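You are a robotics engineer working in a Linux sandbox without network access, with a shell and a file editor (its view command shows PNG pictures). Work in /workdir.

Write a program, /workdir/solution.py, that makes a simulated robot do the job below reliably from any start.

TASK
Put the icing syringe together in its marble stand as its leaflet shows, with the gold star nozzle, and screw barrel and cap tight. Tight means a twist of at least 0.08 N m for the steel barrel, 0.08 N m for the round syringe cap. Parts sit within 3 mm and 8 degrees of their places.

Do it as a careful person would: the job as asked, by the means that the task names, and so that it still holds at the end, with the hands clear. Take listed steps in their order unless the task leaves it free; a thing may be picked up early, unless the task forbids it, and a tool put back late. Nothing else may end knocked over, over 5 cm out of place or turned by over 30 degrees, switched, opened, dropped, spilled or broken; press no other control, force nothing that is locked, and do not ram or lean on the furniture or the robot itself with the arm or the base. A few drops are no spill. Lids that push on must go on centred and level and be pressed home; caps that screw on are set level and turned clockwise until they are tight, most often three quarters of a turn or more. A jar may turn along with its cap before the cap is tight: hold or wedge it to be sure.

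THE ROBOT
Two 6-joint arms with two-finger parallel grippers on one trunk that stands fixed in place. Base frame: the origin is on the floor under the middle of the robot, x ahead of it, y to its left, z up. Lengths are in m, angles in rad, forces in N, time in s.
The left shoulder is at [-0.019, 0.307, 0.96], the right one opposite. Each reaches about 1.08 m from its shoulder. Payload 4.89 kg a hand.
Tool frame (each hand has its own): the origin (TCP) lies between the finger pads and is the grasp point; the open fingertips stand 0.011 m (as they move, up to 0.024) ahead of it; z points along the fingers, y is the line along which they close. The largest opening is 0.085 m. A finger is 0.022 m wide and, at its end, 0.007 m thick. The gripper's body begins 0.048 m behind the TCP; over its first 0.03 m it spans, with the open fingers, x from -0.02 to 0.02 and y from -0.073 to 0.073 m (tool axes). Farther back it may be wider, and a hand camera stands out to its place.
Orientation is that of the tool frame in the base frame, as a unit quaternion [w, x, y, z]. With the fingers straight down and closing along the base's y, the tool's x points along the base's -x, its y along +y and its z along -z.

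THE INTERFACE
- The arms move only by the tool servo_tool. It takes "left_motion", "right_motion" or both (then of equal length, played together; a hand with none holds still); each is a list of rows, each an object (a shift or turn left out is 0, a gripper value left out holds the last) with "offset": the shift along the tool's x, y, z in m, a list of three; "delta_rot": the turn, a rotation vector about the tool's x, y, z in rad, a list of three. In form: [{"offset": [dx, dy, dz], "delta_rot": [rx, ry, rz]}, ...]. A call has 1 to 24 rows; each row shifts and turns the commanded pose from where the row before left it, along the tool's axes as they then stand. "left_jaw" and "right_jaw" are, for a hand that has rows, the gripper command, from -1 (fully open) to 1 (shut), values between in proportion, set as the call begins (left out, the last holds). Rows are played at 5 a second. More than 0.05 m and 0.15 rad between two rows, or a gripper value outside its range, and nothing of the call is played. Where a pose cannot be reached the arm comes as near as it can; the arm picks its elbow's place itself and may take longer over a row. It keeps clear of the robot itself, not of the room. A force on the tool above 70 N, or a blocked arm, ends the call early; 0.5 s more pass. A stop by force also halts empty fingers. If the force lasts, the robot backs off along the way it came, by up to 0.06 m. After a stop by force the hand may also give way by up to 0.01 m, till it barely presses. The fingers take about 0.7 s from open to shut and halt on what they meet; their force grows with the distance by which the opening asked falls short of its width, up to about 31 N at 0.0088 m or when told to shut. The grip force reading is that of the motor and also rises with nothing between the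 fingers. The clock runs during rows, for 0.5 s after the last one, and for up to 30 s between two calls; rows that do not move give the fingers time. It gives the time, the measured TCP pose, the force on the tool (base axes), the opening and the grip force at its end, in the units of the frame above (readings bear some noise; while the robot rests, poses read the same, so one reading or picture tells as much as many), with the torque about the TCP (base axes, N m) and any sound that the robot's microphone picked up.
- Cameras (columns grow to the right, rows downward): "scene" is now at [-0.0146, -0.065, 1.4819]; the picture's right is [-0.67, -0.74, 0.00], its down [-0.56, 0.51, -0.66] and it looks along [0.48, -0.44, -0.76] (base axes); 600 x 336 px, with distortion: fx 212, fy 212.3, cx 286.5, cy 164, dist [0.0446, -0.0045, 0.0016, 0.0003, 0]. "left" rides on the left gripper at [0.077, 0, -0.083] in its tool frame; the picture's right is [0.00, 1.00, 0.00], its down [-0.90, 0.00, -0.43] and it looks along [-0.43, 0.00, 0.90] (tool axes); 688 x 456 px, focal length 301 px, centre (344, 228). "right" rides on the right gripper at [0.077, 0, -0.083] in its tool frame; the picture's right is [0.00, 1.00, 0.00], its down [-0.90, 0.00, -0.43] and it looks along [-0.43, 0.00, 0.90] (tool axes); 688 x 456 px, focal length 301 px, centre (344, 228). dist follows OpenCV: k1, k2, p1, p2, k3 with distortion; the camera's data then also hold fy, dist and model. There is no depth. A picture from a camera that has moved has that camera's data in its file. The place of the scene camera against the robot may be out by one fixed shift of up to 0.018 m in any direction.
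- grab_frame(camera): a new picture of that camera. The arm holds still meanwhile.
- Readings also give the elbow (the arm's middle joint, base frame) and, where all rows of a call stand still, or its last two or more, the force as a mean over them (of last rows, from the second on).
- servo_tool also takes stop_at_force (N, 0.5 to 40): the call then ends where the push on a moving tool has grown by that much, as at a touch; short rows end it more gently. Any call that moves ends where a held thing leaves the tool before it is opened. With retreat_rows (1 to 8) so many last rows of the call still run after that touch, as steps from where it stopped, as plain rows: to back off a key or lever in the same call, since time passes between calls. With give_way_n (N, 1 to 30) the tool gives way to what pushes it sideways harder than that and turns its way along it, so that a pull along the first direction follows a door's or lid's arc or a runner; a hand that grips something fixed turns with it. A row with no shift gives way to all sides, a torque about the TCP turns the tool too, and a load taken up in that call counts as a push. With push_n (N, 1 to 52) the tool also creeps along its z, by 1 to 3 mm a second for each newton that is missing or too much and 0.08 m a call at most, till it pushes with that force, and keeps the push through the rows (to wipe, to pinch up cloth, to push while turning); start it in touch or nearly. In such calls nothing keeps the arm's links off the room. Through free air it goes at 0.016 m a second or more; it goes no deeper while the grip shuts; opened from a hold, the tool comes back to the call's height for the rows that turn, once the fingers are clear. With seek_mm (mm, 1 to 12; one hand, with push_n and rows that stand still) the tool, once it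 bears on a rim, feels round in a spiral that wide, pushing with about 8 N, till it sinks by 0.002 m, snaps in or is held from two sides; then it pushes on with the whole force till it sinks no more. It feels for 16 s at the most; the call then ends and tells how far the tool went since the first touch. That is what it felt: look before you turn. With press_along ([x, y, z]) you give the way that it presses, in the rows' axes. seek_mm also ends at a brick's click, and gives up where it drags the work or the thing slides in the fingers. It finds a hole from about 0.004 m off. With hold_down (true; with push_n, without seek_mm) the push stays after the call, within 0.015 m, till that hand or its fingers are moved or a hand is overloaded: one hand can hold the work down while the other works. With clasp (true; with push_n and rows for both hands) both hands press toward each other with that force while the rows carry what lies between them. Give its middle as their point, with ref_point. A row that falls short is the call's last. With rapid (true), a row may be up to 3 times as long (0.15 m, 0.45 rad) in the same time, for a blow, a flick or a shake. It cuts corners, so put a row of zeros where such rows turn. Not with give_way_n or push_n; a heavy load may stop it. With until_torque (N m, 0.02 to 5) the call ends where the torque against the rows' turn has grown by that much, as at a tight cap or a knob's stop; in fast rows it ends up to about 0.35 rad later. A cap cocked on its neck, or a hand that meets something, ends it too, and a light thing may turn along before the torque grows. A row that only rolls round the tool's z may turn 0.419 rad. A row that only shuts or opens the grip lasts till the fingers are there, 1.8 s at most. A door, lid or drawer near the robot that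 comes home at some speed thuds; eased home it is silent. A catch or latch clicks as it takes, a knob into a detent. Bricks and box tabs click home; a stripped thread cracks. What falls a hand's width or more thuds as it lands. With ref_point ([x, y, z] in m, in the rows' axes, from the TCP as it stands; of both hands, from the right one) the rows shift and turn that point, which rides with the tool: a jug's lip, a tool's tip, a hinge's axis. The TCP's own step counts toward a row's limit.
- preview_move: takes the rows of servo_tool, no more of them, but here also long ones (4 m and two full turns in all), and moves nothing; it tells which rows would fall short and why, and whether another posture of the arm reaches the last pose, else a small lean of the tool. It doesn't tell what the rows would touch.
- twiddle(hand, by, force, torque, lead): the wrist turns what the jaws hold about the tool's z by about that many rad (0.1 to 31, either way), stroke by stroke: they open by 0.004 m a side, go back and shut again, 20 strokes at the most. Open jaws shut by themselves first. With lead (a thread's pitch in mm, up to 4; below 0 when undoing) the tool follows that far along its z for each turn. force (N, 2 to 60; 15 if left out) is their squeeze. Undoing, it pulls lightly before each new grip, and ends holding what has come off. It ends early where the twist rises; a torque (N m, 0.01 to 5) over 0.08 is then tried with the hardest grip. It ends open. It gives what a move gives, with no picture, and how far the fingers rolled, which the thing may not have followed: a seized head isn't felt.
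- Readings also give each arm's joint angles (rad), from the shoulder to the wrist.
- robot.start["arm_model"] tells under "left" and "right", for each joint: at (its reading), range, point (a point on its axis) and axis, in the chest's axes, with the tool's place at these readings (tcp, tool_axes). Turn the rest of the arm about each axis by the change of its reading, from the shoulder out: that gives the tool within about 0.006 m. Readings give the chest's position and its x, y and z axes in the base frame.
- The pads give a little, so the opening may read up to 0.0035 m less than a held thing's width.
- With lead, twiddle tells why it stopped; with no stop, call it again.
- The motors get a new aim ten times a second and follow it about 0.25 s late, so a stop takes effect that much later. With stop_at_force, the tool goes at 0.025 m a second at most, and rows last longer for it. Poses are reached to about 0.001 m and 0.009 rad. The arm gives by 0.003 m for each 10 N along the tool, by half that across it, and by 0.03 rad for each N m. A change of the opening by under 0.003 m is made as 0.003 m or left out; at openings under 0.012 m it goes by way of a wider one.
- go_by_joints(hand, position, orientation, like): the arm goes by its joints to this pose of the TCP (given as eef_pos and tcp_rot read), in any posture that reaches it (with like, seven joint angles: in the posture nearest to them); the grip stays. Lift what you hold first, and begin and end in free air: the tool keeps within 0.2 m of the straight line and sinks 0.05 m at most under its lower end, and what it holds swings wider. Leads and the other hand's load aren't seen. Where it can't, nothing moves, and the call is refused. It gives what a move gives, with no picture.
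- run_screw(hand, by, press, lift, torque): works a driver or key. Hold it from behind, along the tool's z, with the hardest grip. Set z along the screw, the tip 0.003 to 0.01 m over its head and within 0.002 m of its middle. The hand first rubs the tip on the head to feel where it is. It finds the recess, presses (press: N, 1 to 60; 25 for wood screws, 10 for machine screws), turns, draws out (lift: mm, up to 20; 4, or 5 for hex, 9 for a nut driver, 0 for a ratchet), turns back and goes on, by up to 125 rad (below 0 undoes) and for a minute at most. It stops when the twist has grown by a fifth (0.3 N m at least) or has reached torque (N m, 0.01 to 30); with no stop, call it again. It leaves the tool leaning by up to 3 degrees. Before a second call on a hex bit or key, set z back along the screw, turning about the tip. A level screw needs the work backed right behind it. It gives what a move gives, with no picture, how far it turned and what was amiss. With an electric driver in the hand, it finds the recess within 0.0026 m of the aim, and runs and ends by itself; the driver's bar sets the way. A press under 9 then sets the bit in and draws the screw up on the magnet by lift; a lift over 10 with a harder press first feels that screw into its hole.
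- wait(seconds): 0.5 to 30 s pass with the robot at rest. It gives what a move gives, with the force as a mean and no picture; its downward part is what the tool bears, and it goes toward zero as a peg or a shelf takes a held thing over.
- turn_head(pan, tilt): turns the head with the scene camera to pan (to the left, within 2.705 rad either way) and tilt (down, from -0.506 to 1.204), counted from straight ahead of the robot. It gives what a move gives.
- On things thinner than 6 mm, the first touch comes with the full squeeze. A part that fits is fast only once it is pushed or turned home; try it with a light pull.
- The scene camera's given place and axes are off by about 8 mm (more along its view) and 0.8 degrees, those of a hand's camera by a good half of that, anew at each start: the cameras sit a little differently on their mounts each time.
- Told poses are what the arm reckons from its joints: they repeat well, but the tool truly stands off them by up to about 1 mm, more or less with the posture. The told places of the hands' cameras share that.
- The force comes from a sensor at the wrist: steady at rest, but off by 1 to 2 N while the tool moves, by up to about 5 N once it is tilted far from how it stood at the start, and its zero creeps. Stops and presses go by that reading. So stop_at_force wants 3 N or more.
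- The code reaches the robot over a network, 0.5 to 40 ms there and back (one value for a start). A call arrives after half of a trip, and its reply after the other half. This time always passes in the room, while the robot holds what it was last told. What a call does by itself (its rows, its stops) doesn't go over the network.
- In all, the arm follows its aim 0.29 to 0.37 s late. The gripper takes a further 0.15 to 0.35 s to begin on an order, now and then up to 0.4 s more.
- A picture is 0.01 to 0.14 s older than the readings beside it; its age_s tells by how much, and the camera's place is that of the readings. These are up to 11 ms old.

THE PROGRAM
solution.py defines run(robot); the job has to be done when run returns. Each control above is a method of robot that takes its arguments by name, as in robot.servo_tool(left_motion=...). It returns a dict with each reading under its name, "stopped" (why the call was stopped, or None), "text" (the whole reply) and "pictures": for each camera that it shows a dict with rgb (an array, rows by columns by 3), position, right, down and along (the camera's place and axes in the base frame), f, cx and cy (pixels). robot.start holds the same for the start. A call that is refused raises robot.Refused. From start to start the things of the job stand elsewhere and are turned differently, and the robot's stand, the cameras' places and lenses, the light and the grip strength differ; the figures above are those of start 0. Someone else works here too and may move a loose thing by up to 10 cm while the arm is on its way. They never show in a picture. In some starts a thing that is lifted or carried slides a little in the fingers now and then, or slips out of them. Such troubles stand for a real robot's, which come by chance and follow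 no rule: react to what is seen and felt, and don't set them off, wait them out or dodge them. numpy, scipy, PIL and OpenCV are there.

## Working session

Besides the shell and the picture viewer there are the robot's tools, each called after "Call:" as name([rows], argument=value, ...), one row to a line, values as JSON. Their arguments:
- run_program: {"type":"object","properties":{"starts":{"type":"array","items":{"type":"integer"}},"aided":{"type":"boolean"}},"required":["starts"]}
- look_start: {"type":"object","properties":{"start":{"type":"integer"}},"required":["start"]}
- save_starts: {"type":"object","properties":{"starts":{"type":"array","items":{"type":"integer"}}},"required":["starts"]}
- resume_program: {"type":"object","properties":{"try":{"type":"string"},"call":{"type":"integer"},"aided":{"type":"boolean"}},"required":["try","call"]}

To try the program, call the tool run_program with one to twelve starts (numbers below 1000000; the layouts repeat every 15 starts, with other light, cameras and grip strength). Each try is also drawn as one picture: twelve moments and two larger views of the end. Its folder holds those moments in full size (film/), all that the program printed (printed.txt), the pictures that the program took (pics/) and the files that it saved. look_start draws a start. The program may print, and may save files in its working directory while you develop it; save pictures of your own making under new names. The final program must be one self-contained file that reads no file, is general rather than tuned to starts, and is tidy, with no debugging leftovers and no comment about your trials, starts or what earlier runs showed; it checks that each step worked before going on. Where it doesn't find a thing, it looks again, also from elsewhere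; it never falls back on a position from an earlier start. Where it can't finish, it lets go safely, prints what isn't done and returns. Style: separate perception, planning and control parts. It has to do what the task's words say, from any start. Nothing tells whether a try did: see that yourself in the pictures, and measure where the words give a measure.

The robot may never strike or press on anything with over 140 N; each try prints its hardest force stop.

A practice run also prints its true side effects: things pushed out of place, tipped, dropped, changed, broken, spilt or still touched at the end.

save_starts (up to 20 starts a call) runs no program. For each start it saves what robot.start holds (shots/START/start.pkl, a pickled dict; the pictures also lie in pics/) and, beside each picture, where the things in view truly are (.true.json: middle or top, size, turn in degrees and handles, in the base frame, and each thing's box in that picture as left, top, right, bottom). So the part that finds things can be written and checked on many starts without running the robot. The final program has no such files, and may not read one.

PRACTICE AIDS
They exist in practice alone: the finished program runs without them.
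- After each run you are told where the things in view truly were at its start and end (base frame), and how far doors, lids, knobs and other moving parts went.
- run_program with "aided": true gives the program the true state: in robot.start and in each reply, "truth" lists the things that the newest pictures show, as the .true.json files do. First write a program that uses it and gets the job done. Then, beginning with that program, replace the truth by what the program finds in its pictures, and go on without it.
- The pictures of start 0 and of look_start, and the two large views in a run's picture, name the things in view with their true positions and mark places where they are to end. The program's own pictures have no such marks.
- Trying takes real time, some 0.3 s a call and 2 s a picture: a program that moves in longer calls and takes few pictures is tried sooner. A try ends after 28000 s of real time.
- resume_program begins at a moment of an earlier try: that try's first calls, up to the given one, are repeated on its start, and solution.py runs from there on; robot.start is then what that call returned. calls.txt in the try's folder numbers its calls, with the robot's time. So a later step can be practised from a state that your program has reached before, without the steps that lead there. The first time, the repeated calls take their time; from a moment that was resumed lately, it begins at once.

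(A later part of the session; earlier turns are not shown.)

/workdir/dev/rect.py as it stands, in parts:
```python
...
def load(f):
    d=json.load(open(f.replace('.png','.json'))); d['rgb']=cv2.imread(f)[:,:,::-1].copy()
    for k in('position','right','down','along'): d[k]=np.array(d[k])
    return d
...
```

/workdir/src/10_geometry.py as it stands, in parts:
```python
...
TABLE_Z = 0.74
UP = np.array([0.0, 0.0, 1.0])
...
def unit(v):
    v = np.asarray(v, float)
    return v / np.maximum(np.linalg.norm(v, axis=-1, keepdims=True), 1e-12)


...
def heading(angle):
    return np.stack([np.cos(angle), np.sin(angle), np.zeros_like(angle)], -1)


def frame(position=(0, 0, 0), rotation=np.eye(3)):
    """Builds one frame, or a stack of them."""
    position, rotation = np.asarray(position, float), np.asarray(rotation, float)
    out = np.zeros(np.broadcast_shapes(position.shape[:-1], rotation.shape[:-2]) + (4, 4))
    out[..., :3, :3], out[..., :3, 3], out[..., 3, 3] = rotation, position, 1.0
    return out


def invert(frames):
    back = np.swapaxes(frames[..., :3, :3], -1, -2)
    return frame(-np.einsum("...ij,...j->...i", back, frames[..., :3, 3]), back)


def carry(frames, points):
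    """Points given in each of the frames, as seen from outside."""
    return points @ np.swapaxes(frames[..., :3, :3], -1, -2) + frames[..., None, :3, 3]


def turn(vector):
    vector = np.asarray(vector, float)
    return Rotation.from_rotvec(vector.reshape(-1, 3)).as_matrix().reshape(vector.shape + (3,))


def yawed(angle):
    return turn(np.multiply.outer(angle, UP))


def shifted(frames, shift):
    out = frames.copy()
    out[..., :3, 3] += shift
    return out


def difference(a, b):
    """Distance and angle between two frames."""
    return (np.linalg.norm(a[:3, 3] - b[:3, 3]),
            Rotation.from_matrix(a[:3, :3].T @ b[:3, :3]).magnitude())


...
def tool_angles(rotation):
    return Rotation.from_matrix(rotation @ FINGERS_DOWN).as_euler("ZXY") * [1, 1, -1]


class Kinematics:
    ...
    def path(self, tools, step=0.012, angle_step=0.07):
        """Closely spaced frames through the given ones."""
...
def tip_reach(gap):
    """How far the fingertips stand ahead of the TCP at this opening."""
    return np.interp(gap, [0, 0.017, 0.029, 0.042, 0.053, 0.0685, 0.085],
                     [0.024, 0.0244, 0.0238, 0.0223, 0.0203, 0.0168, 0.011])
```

View /tmp/m.png

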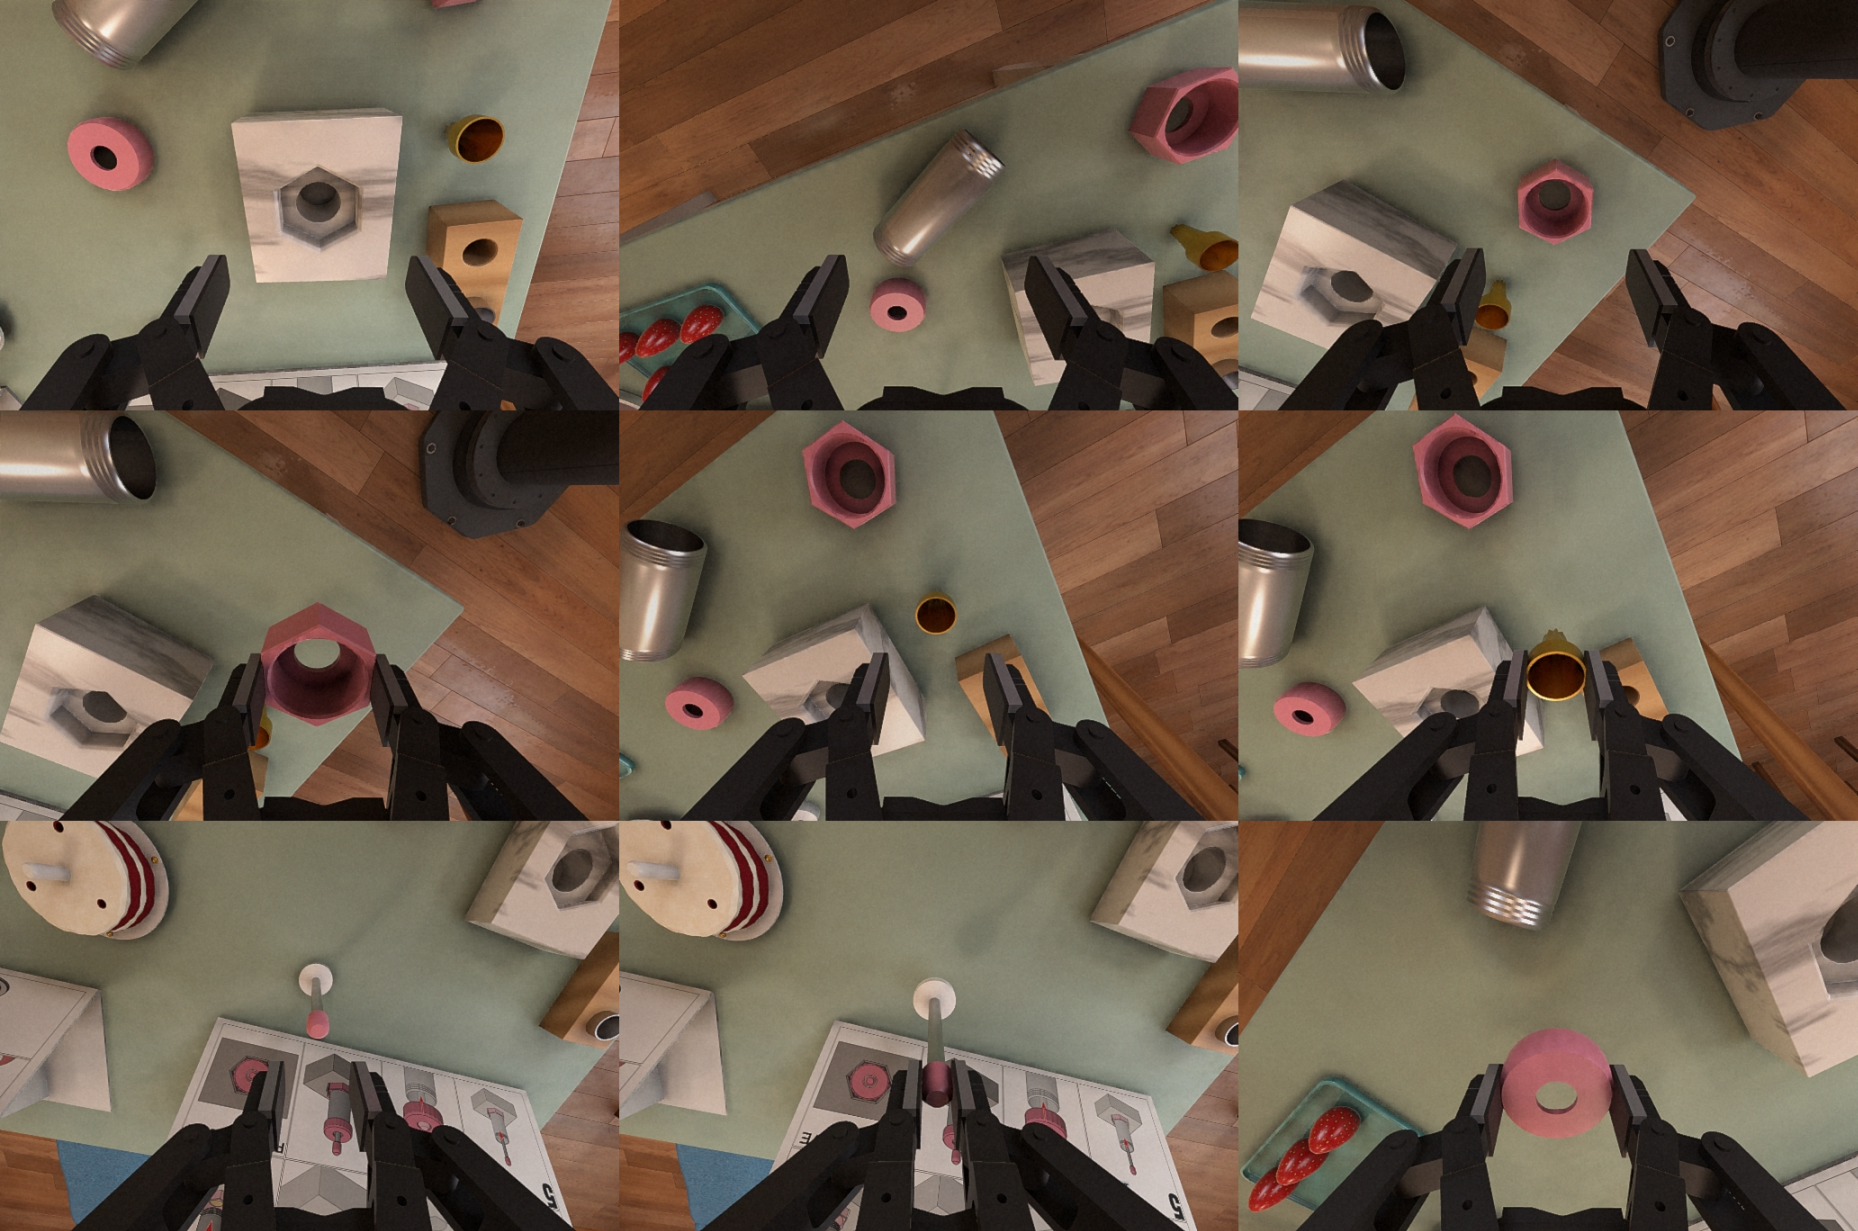

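```bash
cd /workdir
python3 - <<'E'
import pickle,glob,numpy as np,json,sys
sys.path.insert(0,'src')
exec(open('src/10_geometry.py').read())
# mount variation and clutter sizes
for f in sorted(glob.glob('runs/010_start*/data.pkl'))[:5]:
    d=pickle.load(open(f,'rb'))
    M=[]
    for l in d['log']:
        p=l['pic']; C=frame(p['position'],np.c_[p['right'],p['down'],p['along']])
        m=invert(l['tool'])@C
        M.append(np.r_[m[:3,3]*1000,np.degrees(Rotation.from_matrix(m[:3,:3]).as_rotvec())])
    M=np.array(M); print(f[5:17],d['side'],M.mean(0).round(2),M.std(0).round(2),p['f'],p['cx'],p['cy'])
S={}
for s in range(15):
    T={}
    for f in glob.glob(f'shots/{s}/pics/*.true.json'):
        j=json.load(open(f)); j=j if isinstance(j,list) else j.get('things',j)
        for t in j: T[t['name']+str(t['centre'])]=t
    parts=[t for t in T.values() if t['name'] in('six-sided collar','star nozzle','plunger','steel barrel','round syringe cap','marble syringe stand')]
    for t in T.values():
        if t in parts: continue
        dm=min(np.linalg.norm((np.array(t['centre'])-p['centre'])[:2]) for p in parts)
        k=(t['name'],tuple(t['size']),tuple(t['foot_top_z'])); S.setdefault(k,[]).append(round(dm,2))
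for k,v in sorted(S.items()): print(k,len(v),min(v))
E
```

```text
010_start15/ right [ 7.735e+01 -5.000e-02 -8.244e+01 -1.996e+01 -2.001e+01  8.842e+01] [0.57 0.78 0.23 0.05 0.05 0.05] 300.6 344.0 228.0
010_start17/ right [ 77.19  -0.57 -82.52 -19.96 -19.99  88.4 ] [0.51 0.46 0.16 0.05 0.06 0.05] 300.6 344.0 228.0
010_start19/ right [ 76.97   0.46 -82.4  -20.   -19.98  88.26] [0.69 0.45 0.2  0.06 0.05 0.04] 300.6 344.0 228.0
010_start20/ right [ 76.58   0.33 -82.59 -19.97 -19.95  88.42] [0.4  0.39 0.21 0.06 0.06 0.05] 300.6 344.0 228.0
010_start21/ right [ 76.46   0.22 -82.61 -19.98 -20.04  88.39] [0.28 0.48 0.18 0.06 0.06 0.05] 300.6 344.0 228.0
('hulled strawberry', (0.028, 0.028, 0.034), (0.744, 0.778)) 35 0.1
('icing syringe leaflet', (0.42, 0.193, 0.265), (0.74, 1.005)) 5 0.16
('nozzle block', (0.055, 0.115, 0.036), (0.74, 0.776)) 14 0.09
('plain nozzle', (0.03, 0.03, 0.039), (0.748, 0.787)) 14 0.07
('strawberry plate', (0.17, 0.125, 0.008), (0.74, 0.748)) 4 0.16
```

```bash
cd /workdir && cat > dev/t_cal.py <<'E'
import pickle,glob,time,sys
exec(open('src/10_geometry.py').read())
def feats(rgb):
    g=cv2.cvtColor(rgb,cv2.COLOR_RGB2GRAY)
    mask=np.full(g.shape,255,np.uint8)
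    for sx in(1,-1):
        P=np.array([(258,280),(228,282),(190,335),(145,368),(65,375),(0,435),(0,456),(344,456),(344,425),(262,425),(245,400),(260,340)]); P[:,0]=344+sx*(P[:,0]-344)
        cv2.fillPoly(mask,[P],0)
    k,d=cv2.SIFT_create(1500,contrastThreshold=0.015).detectAndCompute(g,mask)
    d=np.sqrt(d/d.sum(1,keepdims=True))
    return np.array([p.pt for p in k])+0.25,d
for f in sorted(glob.glob('runs/010_start*/data.pkl'))[:12]:
    d=pickle.load(open(f,'rb')); L=[l for l in d['log'] if l['tag']=='survey']
    t0=time.time()
    F=[feats(l['pic']['rgb']) for l in L]
    rays=[np.c_[(p-[344,228])/300.6,np.ones(len(p))] for p,_ in F]
    I,J,A,B=[],[],[],[]
    for i,j in itertools.combinations(range(len(L)),2):
        S=F[i][1]@F[j][1].T; b=S.argmax(1); top=np.partition(S,-2,1)[:,-2:]; dd=np.sqrt(np.maximum(2-2*top,0))
        ok=(dd[:,1]<0.8*dd[:,0])&(S.argmax(0)[b]==np.arange(len(b)))
        n=ok.sum(); I+= [i]*n; J+=[j]*n; A.append(rays[i][ok]); B.append(rays[j][b[ok]])
    I,J,A,B=np.array(I),np.array(J),np.vstack(A),np.vstack(B)
    t1=time.time()
    told=np.array([frame(l['pic']['position'],np.c_[l['pic']['right'],l['pic']['down'],l['pic']['along']]) for l in L])
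    tools=np.array([l['tool'] for l in L]); m=invert(tools)@told; m0=frame(m[:,:3,3].mean(0),m[0,:3,:3])
    out=[]
    for base in(told,tools@m0):
        def res(x,s):
            C=base@frame(x[:3],turn(x[3:]))
            a=np.einsum('nij,nj->ni',C[I[s],:3,:3],A[s]); b=np.einsum('nij,nj->ni',C[J[s],:3,:3],B[s]); t=unit(C[J[s],:3,3]-C[I[s],:3,3])
            na,nb=np.cross(t,a),np.cross(t,b)
            return 300.6*np.sum(na*b,1)/np.sqrt((na**2).sum(1)+(nb**2).sum(1))
        x=np.zeros(6); far=np.linalg.norm(base[I,:3,3]-base[J,:3,3],axis=1)>0.04
        for gate,sc in((12,3),(3,1),(1.5,.3)):
            s=(abs(res(x,slice(None)))<gate)&far
            r=least_squares(res,x,args=(s,),loss='cauchy',f_scale=sc,x_scale=[1e-3]*3+[3e-3]*3); x=r.x
        out.append('n%d med %.3f %s'%(s.sum(),np.median(abs(r.fun)),np.r_[x[:3]*1000,np.degrees(x[3:])].round(2)))
    print(f[14:16],'%.1fs'%(t1-t0),*out,sep=' | ')
E
python3 dev/t_cal.py
```

```text
15 | 0.6s | n978 med 0.159 [-1.27 -0.78 -1.35 -0.21 -0.17  0.13] | n974 med 0.188 [-0.87  0.38 -0.81 -0.13 -0.17  0.13]
17 | 0.8s | n2081 med 0.249 [ 2.57 -2.54 -3.48 -0.07 -0.16  0.04] | n2085 med 0.301 [ 3.36 -1.83 -4.08 -0.06 -0.22 -0.05]
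19 | 0.5s | n1138 med 0.266 [ 1.89 -0.67 -8.72 -0.12 -0.17 -0.13] | n1140 med 0.297 [ 1.54 -0.79 -9.09 -0.07 -0.23 -0.13]
20 | 0.5s | n679 med 0.350 [ -5.14  -2.91 -14.87  -0.08   0.03  -0.44] | n676 med 0.373 [ -5.63  -2.49 -17.92  -0.11   0.09  -0.52]
21 | 0.5s | n1839 med 0.208 [-1.95 -0.9   2.66  0.14 -0.01 -0.36] | n1836 med 0.246 [-1.05 -0.57  2.97  0.22 -0.15 -0.18]
22 | 0.6s | n1749 med 0.227 [ 1.06 -1.55  2.2  -0.46  0.16 -0.39] | n1744 med 0.265 [ 0.73 -1.13  1.87 -0.49  0.19 -0.45]
23 | 0.6s | n1498 med 0.296 [-1.69 -2.8   4.92  0.15 -0.09 -0.8 ] | n1493 med 0.439 [-1.3  -1.75  5.98  0.26 -0.05 -0.59]
24 | 0.7s | n1464 med 0.233 [  1.94   0.25 -12.05  -0.22  -0.46  -0.42] | n1456 med 0.249 [  1.9   -0.25 -13.66  -0.33  -0.54  -0.49]
25 | 0.5s | n631 med 0.236 [ 2.16 -4.44 -2.77 -0.1  -0.39 -0.09] | n632 med 0.283 [ 2.88 -2.75 -1.35  0.03 -0.48  0.17]
26 | 0.4s | n786 med 0.204 [ 1.85  0.81  2.69 -0.27  0.47 -0.32] | n784 med 0.263 [ 2.13  1.33  1.94 -0.19  0.5  -0.3 ]
27 | 0.7s | n2270 med 0.244 [-0.54 -1.88 -2.03  0.03  0.2  -0.09] | n2276 med 0.280 [ 0.17 -1.25 -3.2  -0.09  0.09  0.19]
29 | 0.6s | n1483 med 0.251 [ 1.56 -3.82 -4.3   0.02  0.02  0.35] | n1471 med 0.322 [ 2.35 -4.26 -4.1   0.02 -0.13  0.52]
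```

```bash
cd /workdir && python3 - <<'E'
import pickle,glob
exec(open('src/10_geometry.py').read())
d=pickle.load(open('runs/010_start20/data.pkl','rb'))
st=d['start']
for a in('left','right'):
    p=st['pictures'][a]; w,x,y,z=st[a+'_tcp_rot']; T=frame(st[a+'_eef_pos'],Rotation.from_quat([x,y,z,w]).as_matrix())
    C=frame(p['position'],np.c_[p['right'],p['down'],p['along']]); print(a,((invert(T)@C)[:3,3]*1000).round(2),p['position'],p['right'])
m0=np.array([77,0,-83])
for l in d['log'][:34]:
    p=l['pic']; C=frame(p['position'],np.c_[p['right'],p['down'],p['along']]); T=l['tool']
    m=(invert(T)@C)[:3,3]*1000
    print(l['tag'][:14].ljust(14),m.round(2),'base',(T[:3,:3]@(m-m0)).round(2),T[:3,3].round(3),tool_angles(T[:3,:3]).round(2),p['age_s'])
E
```

```text
left [ 75.83  -0.7  -83.05] [ 0.3939 -0.0644  1.1898] [2.e-04 1.e+00 8.e-04]
right [ 76.43   0.42 -82.45] [ 0.3431 -0.5381  1.1116] [-0.0011  1.      0.0022]
survey         [ 76.65   0.65 -82.5 ] base [ 0.6   0.42 -0.5 ] [ 0.382 -0.58   1.05 ] [-0.46  0.   -0.  ] 0.116
survey         [ 77.57   0.91 -82.54] base [ 0.74  0.66 -0.61] [ 0.373 -0.374  1.05 ] [-1.26 -0.    0.3 ] 0.123
survey         [ 77.69   0.16 -82.1 ] base [ 0.55  0.56 -0.82] [ 0.525 -0.495  1.05 ] [-2.16 -0.01 -0.1 ] 0.129
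survey         [ 77.06  -0.41 -82.28] base [ 0.24  0.49 -0.63] [ 0.49  -0.633  1.05 ] [-2.86  0.   -0.45] 0.136
survey         [ 77.16   0.53 -82.73] base [ 0.27  0.46 -0.31] [ 0.322 -0.55   1.048] [-0.6  0.   0.4] 0.108
survey         [ 76.86   0.84 -82.87] base [ 0.62  0.59 -0.06] [ 0.322 -0.552  1.048] [-0.6  0.   0.4] 0.115
survey         [ 76.16  -0.17 -82.75] base [ 0.43  0.71 -0.33] [ 0.4   -0.745  1.05 ] [ 1.24  0.   -0.1 ] 0.121
survey         [ 76.48  -0.91 -82.77] base [ 0.64  0.76 -0.42] [ 0.489 -0.633  1.05 ] [ 2.04 -0.   -0.4 ] 0.138
marble syringe [ 76.5    0.21 -82.77] base [ 0.52  0.15 -0.23] [ 0.568 -0.482  0.861] [-0.12 -0.   -0.  ] 0.131
marble syringe [ 77.39   0.41 -82.4 ] base [ 0.34  0.45 -0.6 ] [ 0.567 -0.481  0.86 ] [-1.42  0.   -0.  ] 0.137
marble syringe [ 76.28  -0.11 -82.19] base [ 0.37  0.62 -0.81] [ 0.567 -0.481  0.86 ] [1.19 0.   0.  ] 0.11
six-sided coll [ 76.24   0.42 -82.58] base [ 0.71  0.5  -0.42] [ 0.429 -0.379  0.837] [ 0.1  -0.01 -0.  ] 0.126
six-sided coll [ 75.92  -0.33 -82.49] base [ 0.77  0.82 -0.51] [ 0.429 -0.379  0.838] [ 1.11 -0.    0.01] 0.123
star nozzle    [ 76.78   0.52 -82.75] base [ 0.17  0.54 -0.25] [ 0.535 -0.374  0.848] [ 0.1  0.  -0. ] 0.113
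star nozzle    [ 76.12  -0.19 -82.68] base [ 0.57  0.7  -0.32] [ 0.533 -0.373  0.849] [1.1 0.  0. ] 0.119
steel barrel   [ 76.57   0.6  -82.55] base [ 0.61  0.4  -0.45] [ 0.422 -0.558  0.855] [-0.37 -0.   -0.  ] 0.125
steel barrel   [ 76.52   0.09 -82.1 ] base [ 0.33  0.35 -0.9 ] [ 0.423 -0.559  0.854] [ 0.64 -0.01  0.  ] 0.108
plunger        [ 76.44   0.34 -82.5 ] base [ 0.65  0.13 -0.5 ] [ 0.721 -0.669  0.929] [-0.36 -0.   -0.  ] 0.138
plunger        [ 76.16   0.19 -82.26] base [ 0.56  0.64 -0.75] [ 0.72  -0.669  0.93 ] [ 0.63  0.   -0.  ] 0.121
round syringe  [ 76.52   0.89 -82.9 ] base [ 0.81  0.6  -0.1 ] [ 0.52  -0.636  0.828] [-0.43  0.    0.  ] 0.138
round syringe  [ 76.33   0.15 -82.67] base [ 0.49  0.48 -0.32] [ 0.52  -0.634  0.828] [0.56 0.01 0.  ] 0.121
pre six-sided  [ 7.602e+01  7.000e-02 -8.277e+01] base [ 0.81  0.57 -0.23] [ 0.428 -0.38   0.848] [ 0.55 -0.   -0.  ] 0.114
at six-sided c [ 7.612e+01 -2.000e-02 -8.238e+01] base [ 0.76  0.43 -0.62] [ 0.43  -0.379  0.778] [ 0.54 -0.01 -0.  ] 0.12
held six-sided [ 7.632e+01  4.000e-02 -8.235e+01] base [ 0.56  0.39 -0.65] [ 0.429 -0.379  0.838] [ 0.54  0.   -0.  ] 0.137
held six-sided [ 76.03  -0.   -82.78] base [ 0.84  0.49 -0.22] [ 0.43  -0.379  0.838] [0.54 0.   0.  ] 0.12
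held six-sided [ 7.649e+01  5.000e-02 -8.261e+01] base [ 0.41  0.31 -0.39] [ 0.428 -0.379  0.838] [ 0.54 -0.   -0.  ] 0.136
left six-sided [ 76.39  -0.   -82.8 ] base [ 0.53  0.31 -0.2 ] [ 0.429 -0.379  0.847] [ 0.54  0.   -0.  ] 0.112
pre star nozzl [ 76.64   0.29 -82.3 ] base [ 0.45  0.08 -0.71] [ 0.534 -0.374  0.863] [-0.51 -0.   -0.01] 0.129
at star nozzle [ 76.64   0.76 -82.7 ] base [ 0.68  0.5  -0.3 ] [ 0.534 -0.374  0.793] [-0.5  0.   0. ] 0.135
held star nozz [ 76.33   0.66 -82.77] base [ 0.9   0.26 -0.23] [ 0.534 -0.374  0.854] [-0.5  0.   0. ] 0.118
held star nozz [ 76.52   0.83 -82.53] base [ 0.82  0.5  -0.47] [ 0.534 -0.374  0.852] [-0.5 -0.  -0. ] 0.125
held star nozz [ 76.75   0.39 -82.65] base [ 0.4   0.22 -0.35] [ 0.535 -0.374  0.853] [-0.5 -0.  -0. ] 0.121
left star nozz [ 76.73   0.26 -82.81] base [ 0.36  0.1  -0.19] [ 0.534 -0.373  0.863] [-0.5  0.   0. ] 0.124
pre plunger    [ 76.1   0.5 -82.9] base [ 0.75  0.7  -0.11] [ 0.72  -0.669  0.952] [ 0.24  0.   -0.  ] 0.127
```

```bash
cd /workdir && cat > src/15_shapes.py <<'E'


def gripper_boxes(gap):
    """The hand as boxes in the tool frame, each given by its lowest and highest corner."""
    tip, half = tip_reach(gap), gap / 2
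    finger = np.array([[[-0.011, half, tip - 0.038], [0.011, half + 0.007, tip]],
                       [[-0.011, half, tip - 0.038], [0.011, half + 0.014, tip - 0.007]],
                       [[-0.014, half, -0.05], [0.014, half + 0.022, tip - 0.030]],
                       [[-0.02, min(half, 0.02), -0.09], [0.02, half + 0.033, tip - 0.050]]])
    body = [[[-0.02, -0.04, -0.105], [0.02, 0.04, -0.048]],
            [[-0.04, -0.04, -0.14], [0.04, 0.04, -0.085]],
            [[-0.058, -0.02, -0.125], [-0.03, 0.02, -0.085]],
            [[0.04, -0.018, -0.12], [0.102, 0.018, -0.083]]]
    return np.concatenate([finger, np.sort(finger * [1, -1, 1], axis=1), body])


def box_faces(boxes):
    """The six sides of each box, as quadrilaterals that face outward."""
    picks = np.array(list(itertools.product((0, 1), repeat=3)))
    corners = boxes[:, picks, [0, 1, 2]]
    sides = [[0, 1, 3, 2], [4, 6, 7, 5], [0, 4, 5, 1], [2, 3, 7, 6], [0, 2, 6, 4], [1, 5, 7, 3]]
    return corners[:, sides].reshape(-1, 4, 3)


def face_normals(faces):
    return unit(np.cross(faces[:, 2] - faces[:, 0], faces[:, 3] - faces[:, 1]))


TABLE, PINK, GOLD, WHITE, STEEL = range(5)
SPOKES = np.radians(np.arange(0, 360, 10))
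ROUND = np.ones(len(SPOKES))
HEXAGON = 1 / np.cos(SPOKES % (np.pi / 3) - np.pi / 6)
SLAB = 1 / np.maximum(np.abs(np.cos(SPOKES)) / 1.2, np.abs(np.sin(SPOKES)))


@dataclass(eq=False)
class Part:
    """A part as a mesh round its z axis, with its foot at the origin as it sits in the syringe.

    profile: a closed loop of (half width, height, outline, material of the next band), in mm.
    rests: (tilt, height of the origin) for each way in which it can lie on a flat top.
    grips: heights on the axis at which the fingers can take it, with the width there.
    seat: height of its foot over the table once it has been put in place.
    """
    name: str
    profile: list
    rests: list
    grips: list = field(default_factory=list)
    seat: float = 0.0
    spin_period: float = 0.0

    def __post_init__(self):
        rings, materials = [], []
        for (r, z, outline, material), (r2, z2, outline2, _) in zip(
                self.profile, self.profile[1:] + self.profile[:1]):
            for share in np.arange(0, 1, 1 / max(np.ceil(abs(z2 - z) / 12), 1)):
                radii = (1 - share) * r * outline + share * r2 * outline2
                rings.append(radii[:, None] * heading(SPOKES) + (z + share * (z2 - z)) * UP)
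                materials.append(material)
        mesh = np.array(rings) / 1000
        beside, above = np.roll(mesh, -1, 1), np.roll(mesh, -1, 0)
        self.faces = np.stack([mesh, beside, np.roll(beside, -1, 0), above], 2).reshape(-1, 4, 3)
        self.materials = np.repeat(materials, len(SPOKES))
        self.normals, self.centres = face_normals(self.faces), self.faces.mean(1)
        self.areas = np.linalg.norm(np.cross(self.faces[:, 2] - self.faces[:, 0],
                                             self.faces[:, 3] - self.faces[:, 1]), axis=1) / 2
        self.edges = np.concatenate([self.faces[:, [0, 1]], self.faces[:, [0, 3]]])
        index = np.arange(len(self.faces)).reshape(-1, len(SPOKES))
        self.sides = np.stack([np.tile(index.ravel(), 2),
                               np.append(np.roll(index, 1, 0), np.roll(index, 1, 1))], 1)
        self.creases = np.prod(self.normals[self.sides], 1).sum(1) < 0.8
        self.length = mesh[..., 2].max()
        self.radius = np.hypot(mesh[..., 0], mesh[..., 1]).max()

    def resting(self, rest, middle, yaw=0.0, support=TABLE_Z):
        """Its frame when it rests in the given way with its middle over the given point."""
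        tilt, height = self.rests[rest]
        rotation = yawed(yaw) @ turn([tilt, 0, 0])
        position = np.asarray(middle) - rotation[..., 2] * self.length / 2
        position[..., 2] = support + height
        return frame(position, rotation)

    def middle(self, pose):
        return pose[..., :3, 3] + pose[..., :3, 2] * self.length / 2


STAND = Part("stand",
             [(16, 0, ROUND, WHITE), (50, 0, SLAB, WHITE), (50, 50, SLAB, WHITE),
              (29.25, 50, HEXAGON, WHITE), (26.75, 47.5, HEXAGON, WHITE),
              (26.75, 36, HEXAGON, WHITE), (16, 36, ROUND, WHITE)],
             rests=[(0, 0)], spin_period=np.pi)
COLLAR = Part("collar",
              [(12, 0, ROUND, PINK), (26, 0, HEXAGON, PINK), (26, 28, HEXAGON, PINK),
               (22.75, 28, ROUND, PINK), (22.75, 4, ROUND, PINK), (12, 4, ROUND, PINK)],
              rests=[(0, 0), (np.pi / 2, 0.026), (np.pi, 0.028)],
              grips=[(0.014, 0.052), (0.021, 0.052), (0.007, 0.052)], seat=0.036, spin_period=np.pi / 3)
NOZZLE = Part("star nozzle",
              [(4, 0, ROUND, GOLD), (6, 0, ROUND, GOLD), (11, 26, ROUND, GOLD), (15, 26, ROUND, GOLD),
               (15, 39, ROUND, GOLD), (13.5, 39, ROUND, GOLD), (13.5, 28, ROUND, GOLD),
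               (10, 28, ROUND, GOLD)],
              rests=[(0, 0), (np.radians(71), 0.0057), (np.pi, 0.039)],
              grips=[(0.033, 0.030)], seat=0.012)
BARREL = Part("barrel",
              [(19.75, 0, ROUND, STEEL), (22, 0, ROUND, STEEL), (22, 105, ROUND, STEEL),
               (19.75, 105, ROUND, STEEL)],
              rests=[(0, 0), (np.pi / 2, 0.022)],
              grips=[(0.0525, 0.044), (0.065, 0.044), (0.085, 0.044)], seat=0.045)
PLUNGER = Part("plunger",
               [(0.5, 0, ROUND, WHITE), (18.5, 0, ROUND, WHITE), (18.5, 10, ROUND, WHITE),
                (4.5, 10, ROUND, STEEL), (4.5, 118, ROUND, PINK), (7.5, 118, ROUND, PINK),
                (7.5, 138, ROUND, PINK), (0.5, 138, ROUND, PINK)],
               rests=[(0, 0), (np.radians(95), 0.0184)],
               grips=[(0.128, 0.015)], seat=0.051)
CAP = Part("cap",
           [(22.75, 0, ROUND, PINK), (27, 0, ROUND, PINK), (27, 19, ROUND, PINK),
            (10, 19, ROUND, PINK), (10, 15, ROUND, PINK), (22.75, 15, ROUND, PINK)],
           rests=[(0, 0), (np.pi / 2, 0.027), (np.pi, 0.019)],
           grips=[(0.0095, 0.054)], seat=0.136)
ASSEMBLY = [COLLAR, NOZZLE, BARREL, PLUNGER, CAP]
E
cat > dev/common.py <<'E'
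import pickle,glob,time,sys,os
for _f in sorted(glob.glob('/workdir/src/*.py')): exec(compile(open(_f).read(),_f,'exec'))
NAMES={'marble syringe stand':STAND,'six-sided collar':COLLAR,'star nozzle':NOZZLE,'steel barrel':BARREL,'plunger':PLUNGER,'round syringe cap':CAP}
def true_pose(t):
    p=NAMES[t['name']]; y=np.radians(t['yaw'])
    if t['tilt']<20: return shifted(frame(t['centre'],yawed(y)),[0,0,-p.length/2])
    return p.resting(1,np.array(t['centre']),y+np.pi/2)
def datasets(): return sorted(glob.glob('/workdir/runs/009_start*/data.pkl')+glob.glob('/workdir/runs/010_start*/data.pkl'))
def montage(ims,cols,out='/tmp/m.png',scale=1):
    ims=list(ims)
    while len(ims)%cols: ims.append(np.zeros_like(ims[0]))
    M=np.vstack([np.hstack(ims[i:i+cols]) for i in range(0,len(ims),cols)])
    if scale!=1: M=cv2.resize(M,None,fx=scale,fy=scale,interpolation=cv2.INTER_AREA)
    cv2.imwrite(out,M[...,::-1] if M.ndim==3 else M)
E
cat > src/20_camera.py <<'E'


# ======================================================================================
# PERCEPTION: pictures, the hand camera's true mount, the parts and the clutter
# ======================================================================================

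@dataclass
class Camera:
    """What is learnt about a hand camera: its mount's error and how the table looks to it."""
    error: np.ndarray = field(default_factory=lambda: np.zeros(6))
    table_colour: np.ndarray = None


def nudge(change):
    return frame(change[:3], turn(change[3:]))


class View:
    """One picture of a hand camera, with the hand's state when it was taken."""

    def __init__(self, picture, camera, tool, gap):
        self.rgb, self.camera, self.tool, self.gap = picture["rgb"], camera, tool, gap
        axes = np.column_stack([unit(picture[name]) for name in ("right", "down", "along")])
        self.told = frame(picture["position"], axes)
        self.focal = picture["f"]
        self.centre = np.array([picture["cx"], picture["cy"]]) - 0.5
        self.size = np.array(self.rgb.shape[1::-1])

    @property
    def pose(self):
        return self.told @ nudge(self.camera.error)

    def pixels(self, local):
        return self.centre + self.focal * local[..., :2] / np.maximum(local[..., 2:], 1e-3)

    def project(self, points):
        pose = self.pose
        return self.pixels((points - pose[:3, 3]) @ pose[:3, :3])

    def rays(self, pixels):
        return np.concatenate([(pixels - self.centre) / self.focal, np.ones_like(pixels[..., :1])], -1)

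    def cover(self, faces, margin=0):
        """Mask of the pixels that the faces hide."""
        mask = np.zeros(self.rgb.shape[:2], np.uint8)
        for corners in np.clip(self.project(faces), -4000, 4000):
            cv2.fillConvexPoly(mask, np.round(corners).astype(np.int32), 1)
        return cv2.dilate(mask, np.ones((2 * margin + 1,) * 2, np.uint8)) > 0

    def hand_mask(self, margin):
        boxes = gripper_boxes(self.gap)[:-3]
        boxes[..., 2] = np.maximum(boxes[..., 2], -0.085)
        return self.cover(carry(self.tool, box_faces(boxes)), margin)


def match_features(views):
    """Pairs of rays, each with the numbers of its two views, that show the same spot."""
    rays, descriptors = [], []
    for view in views:
        keys, found = cv2.SIFT_create(1500, contrastThreshold=0.015).detectAndCompute(
            cv2.cvtColor(view.rgb, cv2.COLOR_RGB2GRAY), np.uint8(~view.hand_mask(10)))
        rays.append(view.rays(np.array([key.pt for key in keys]) - 0.25))
        descriptors.append(np.sqrt(found / found.sum(1, keepdims=True)))
    numbers, pairs = [], []
    for i, j in itertools.combinations(range(len(views)), 2):
        if difference(views[i].told, views[j].told)[0] < 0.04:
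            continue
        distance = 1 - descriptors[i] @ descriptors[j].T
        nearest, two = distance.argmin(1), np.partition(distance, 1, 1)
        good = (two[:, 0] < 0.64 * two[:, 1]) & (distance.argmin(0)[nearest] == np.arange(len(nearest)))
        numbers += [(i, j)] * good.sum()
        pairs.append(np.stack([rays[i][good], rays[j][nearest[good]]], 1))
    return np.array(numbers), np.concatenate(pairs)


def calibrate_by_features(views):
    """Finds the mount's error that makes matching rays meet; returns the points where they do."""
    camera = views[0].camera
    numbers, pairs = match_features(views)
    told = np.array([view.told for view in views])

    def lines(error):
        poses = (told @ nudge(error))[numbers]
        return poses[..., :3, 3], np.einsum("nkij,nkj->nki", poses[..., :3, :3], pairs)

    def misses(error):
        origins, rays = lines(error)
        normals = np.cross(unit(origins[:, 1] - origins[:, 0])[:, None], rays)
        return views[0].focal * np.sum(normals[:, 0] * rays[:, 1], 1) / np.linalg.norm(normals, axis=(1, 2))

    for gate in (12, 3, 1.5):
        near = np.abs(misses(camera.error)) < gate
        camera.error = least_squares(lambda error: np.append(misses(error)[near], error / MOUNT_SPREAD),
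                                     camera.error, loss="cauchy", f_scale=gate / 4, x_scale=MOUNT_SPREAD).x
    origins, rays = lines(camera.error)
    rays = unit(rays)
    normal = np.cross(rays[:, 0], rays[:, 1])
    sine = np.linalg.norm(normal, axis=1)
    depth = np.sum(np.cross(origins[:, 1] - origins[:, 0], rays[:, 1]) * normal, 1) / np.maximum(sine, 1e-6) ** 2
    sound = (np.abs(misses(camera.error)) < 1) & (sine > 0.15) & (depth > 0.05)
    return (origins[:, 0] + depth[:, None] * rays[:, 0])[sound]


MOUNT_SPREAD = np.array([0.004, 0.004, 0.008, 0.008, 0.008, 0.008])
E
cat > dev/t_over.py <<'E'
exec(open('dev/common.py').read())
d=pickle.load(open('runs/010_start20/data.pkl','rb')); cam=Camera()
V=[View(l['pic'],cam,l['tool'],l['gap']) for l in d['log']]
pts=calibrate_by_features(V[:8]); print(cam.error)
ims=[]
for i in(8,23,29,35):
    v=V[i]; im=(255*(v.rgb/255)**.6).astype(np.uint8); m=v.hand_mask(0)
    cs,_=cv2.findContours(m.astype(np.uint8),cv2.RETR_LIST,cv2.CHAIN_APPROX_NONE); cv2.drawContours(im,cs,-1,(0,255,255),1)
    for t in d['log'][i]['truth']:
        if t['name'] in NAMES:
            p=NAMES[t['name']]; E=v.project(carry(true_pose(t),p.edges[p.creases]))
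            for a,b in E:
                if abs(a).max()<2000: cv2.line(im,tuple((a*16).astype(int)),tuple((b*16).astype(int)),(0,0,255),1,cv2.LINE_AA,4)
    ims.append(im)
montage(ims,2)
E
python3 dev/t_over.py
```

```text
[-4.91338026e-03 -2.76685388e-03 -1.54013793e-02 -1.37879898e-03
  3.22759309e-06 -8.17689907e-03]
```

View /tmp/m.png

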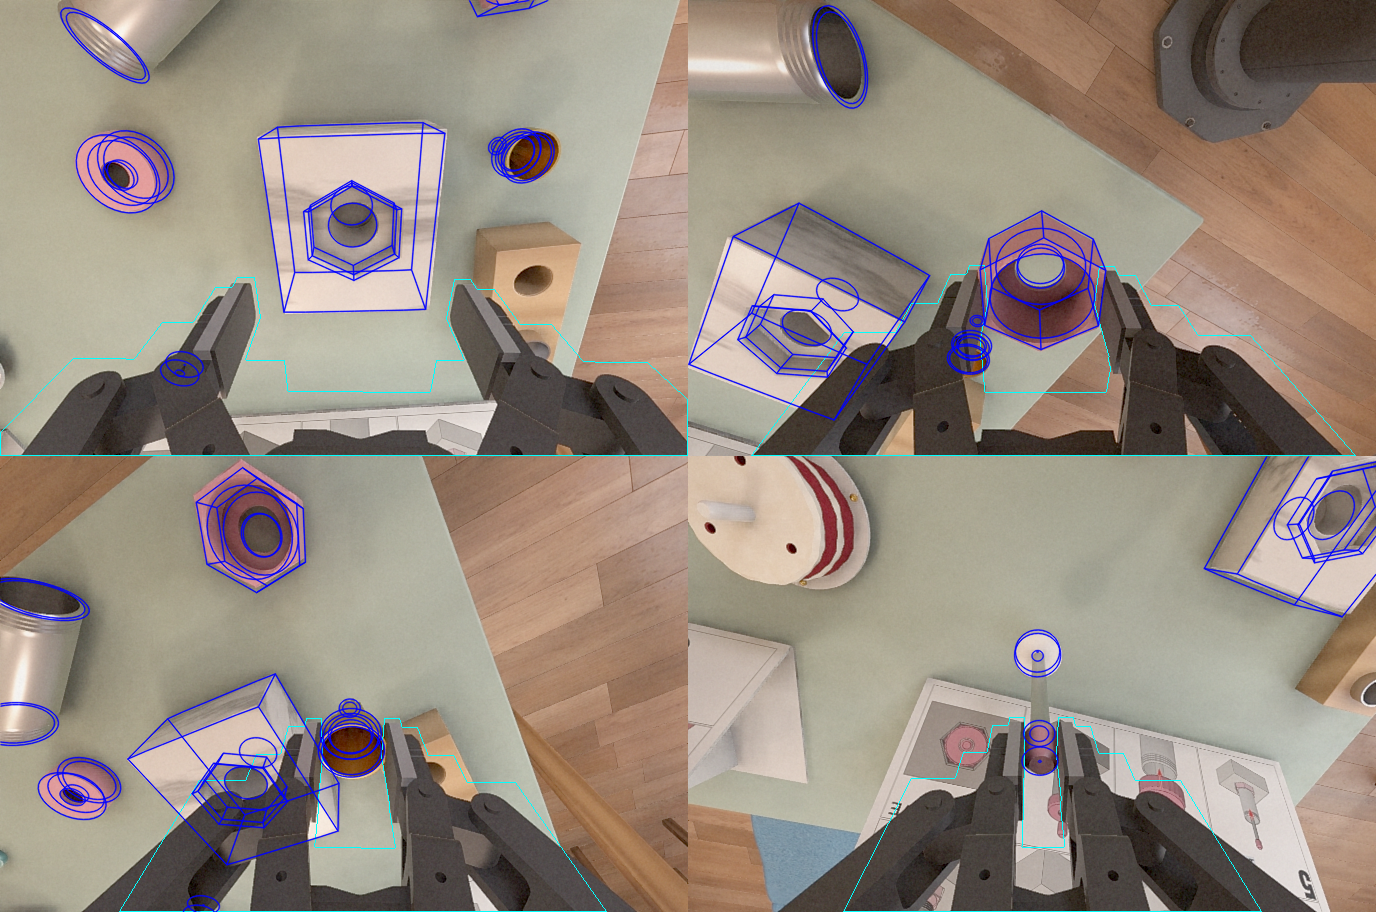

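```bash
cd /workdir && cat > dev/t_col.py <<'E'
exec(open('dev/common.py').read())
def chroma(rgb):
    l=np.log(cv2.GaussianBlur(rgb.astype(np.float32),(0,0),0.7)+8); return np.stack([l[...,0]-l[...,1],l[...,2]-l[...,1],l.mean(-1)],-1)
cal={}
plots=[]
for f in datasets():
    d=pickle.load(open(f,'rb')); cam=Camera()
    V=[View(l['pic'],cam,l['tool'],l['gap']) for l in d['log']]
    n=sum(l['tag']=='survey' for l in d['log'])
    calibrate_by_features(V[:n]); cal[f]=cam.error
    C=[chroma(v.rgb) for v in V[:n+13]]
    S={k:[] for k in range(6)}; tabs=[]
    for v,c,l in zip(V,C,d['log']):
        hm=v.hand_mask(5); im=np.full(hm.shape,9,np.uint8); fs=[]
        for t in l['truth']:
            if t['name'] in NAMES:
                p=NAMES[t['name']]; F=carry(true_pose(t),p.faces); m=p.materials.copy(); 
                if p is PLUNGER: m[m==STEEL]=9
                fs+=list(zip(np.linalg.norm(F.mean(1)-v.pose[:3,3],axis=1),v.project(F),m))
        for _,q,m in sorted(fs,key=lambda a:-a[0]):
            if abs(q).max()<3000: cv2.fillConvexPoly(im,np.round(q).astype(np.int32),int(m))
        for k in(PINK,GOLD,WHITE,STEEL):
            S[k].append(c[(cv2.erode(np.uint8(im==k),np.ones((7,7)))>0)&~hm])
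        any_=np.uint8(im!=9); ring=(cv2.dilate(any_,np.ones((41,41)))>0)&~(cv2.dilate(any_,np.ones((9,9)))>0)&~hm
        S[0].append(c[ring]); tabs.append(np.median(c[ring],0))
    S={k:np.concatenate(v) for k,v in S.items() if v}; t0=np.median(S[0],0)
    print(f[22:-9],t0.round(2),'viewstd',np.nanstd(tabs,0).round(3),*['%s%s'%('TPGWS'[k],np.median(S[k]-t0,0).round(2)) for k in range(1,5)])
    im=np.zeros((260,340,3),np.float32)
    for k,col in zip(range(5),[(0,1,0),(1,0,1),(1,.8,0),(1,1,1),(0,.5,1)]):
        H=np.histogram2d((S[k]-t0)[:,1],(S[k]-t0)[:,0],[260,340],[[-.9,.4],[-.3,1.4]])[0]; H=cv2.GaussianBlur(H,(0,0),1); H=(H/H.max())**.4
        im=np.maximum(im,H[...,None]*col)
    im=(im*255).astype(np.uint8); im[180::20,:]|=40; im[180::-20,:]|=40; im[:,::20]|=40; im[180]|=100; im[:,60]|=100
    plots.append(im)
montage(plots,5); pickle.dump(cal,open('dev/cal.pkl','wb'))
E
python3 dev/t_col.py 2>&1 | grep -v -i warn
```

```text
t1 [ 0.04 -0.15  4.69] viewstd [0.014 0.016 0.066] P[0.54 0.22 0.06] G[ 0.63 -0.71 -1.49] W[0.08 0.1  0.4 ] S[ 0.13  0.05 -0.16]
t3 [ 0.08 -0.26  4.76] viewstd [0.009 0.01  0.063] P[0.51 0.22 0.04] G[ 0.65 -0.85 -1.21] W[0.08 0.11 0.38] S[0.06 0.15 0.13]
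t15 [ 0.03 -0.24  4.77] viewstd [0.004 0.005 0.111] P[ 0.52  0.22 -0.08] G[ 0.7  -0.74 -1.43] W[0.11 0.09 0.26] S[ 0.11  0.09 -0.03]
t17 [ 0.02 -0.24  5.  ] viewstd [0.008 0.013 0.064] P[ 0.51  0.2  -0.11] G[ 0.67 -0.92 -1.37] W[0.09 0.08 0.32] S[0.08 0.09 0.06]
t19 [-0.08 -0.05  4.95] viewstd [0.006 0.008 0.091] P[ 0.55  0.19 -0.09] G[ 0.4  -0.79 -1.02] W[0.11 0.06 0.26] S[ 0.12  0.05 -0.12]
t20 [ 0.04 -0.19  4.7 ] viewstd [0.01  0.014 0.096] P[ 0.53  0.2  -0.28] G[ 0.43 -0.72 -1.28] W[0.1  0.09 0.36] S[ 0.12  0.06 -0.1 ]
t21 [ 0.04 -0.21  4.65] viewstd [0.01  0.007 0.083] P[ 0.52  0.23 -0.03] G[ 0.64 -0.7  -1.34] W[0.08 0.1  0.55] S[0.11 0.09 0.07]
t22 [ 0.02 -0.17  5.07] viewstd [0.01  0.006 0.077] P[0.48 0.2  0.05] G[ 0.66 -0.86 -1.61] W[0.09 0.07 0.3 ] S[0.04 0.11 0.14]
t23 [-0.03 -0.08  4.86] viewstd [0.004 0.009 0.056] P[0.5  0.21 0.02] G[ 0.49 -0.81 -1.34] W[0.1  0.08 0.35] S[ 0.13  0.04 -0.11]
t24 [-0.02 -0.11  4.95] viewstd [0.009 0.006 0.067] P[0.54 0.22 0.  ] G[ 0.57 -0.83 -1.44] W[0.08 0.09 0.37] S[ 0.12  0.06 -0.02]
t25 [ 0.04 -0.14  4.95] viewstd [0.005 0.004 0.09 ] P[ 0.5   0.2  -0.03] G[ 0.67 -0.87 -1.45] W[0.08 0.1  0.36] S[ 0.11  0.06 -0.01]
t26 [ 0.11 -0.2   5.05] viewstd [0.003 0.005 0.067] P[ 0.49  0.2  -0.18] G[ 0.76 -0.9  -1.49] W[0.09 0.08 0.25] S[ 0.11  0.05 -0.12]
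t27 [ 0.   -0.17  5.08] viewstd [0.007 0.01  0.084] P[ 0.5   0.21 -0.13] G[ 0.65 -1.01 -1.35] W[0.09 0.09 0.28] S[ 0.1   0.06 -0.18]
t29 [-0.02 -0.15  4.74] viewstd [0.006 0.005 0.082] P[0.53 0.22 0.02] G[ 0.66 -0.81 -1.33] W[0.1  0.09 0.29] S[0.07 0.07 0.  ]
```

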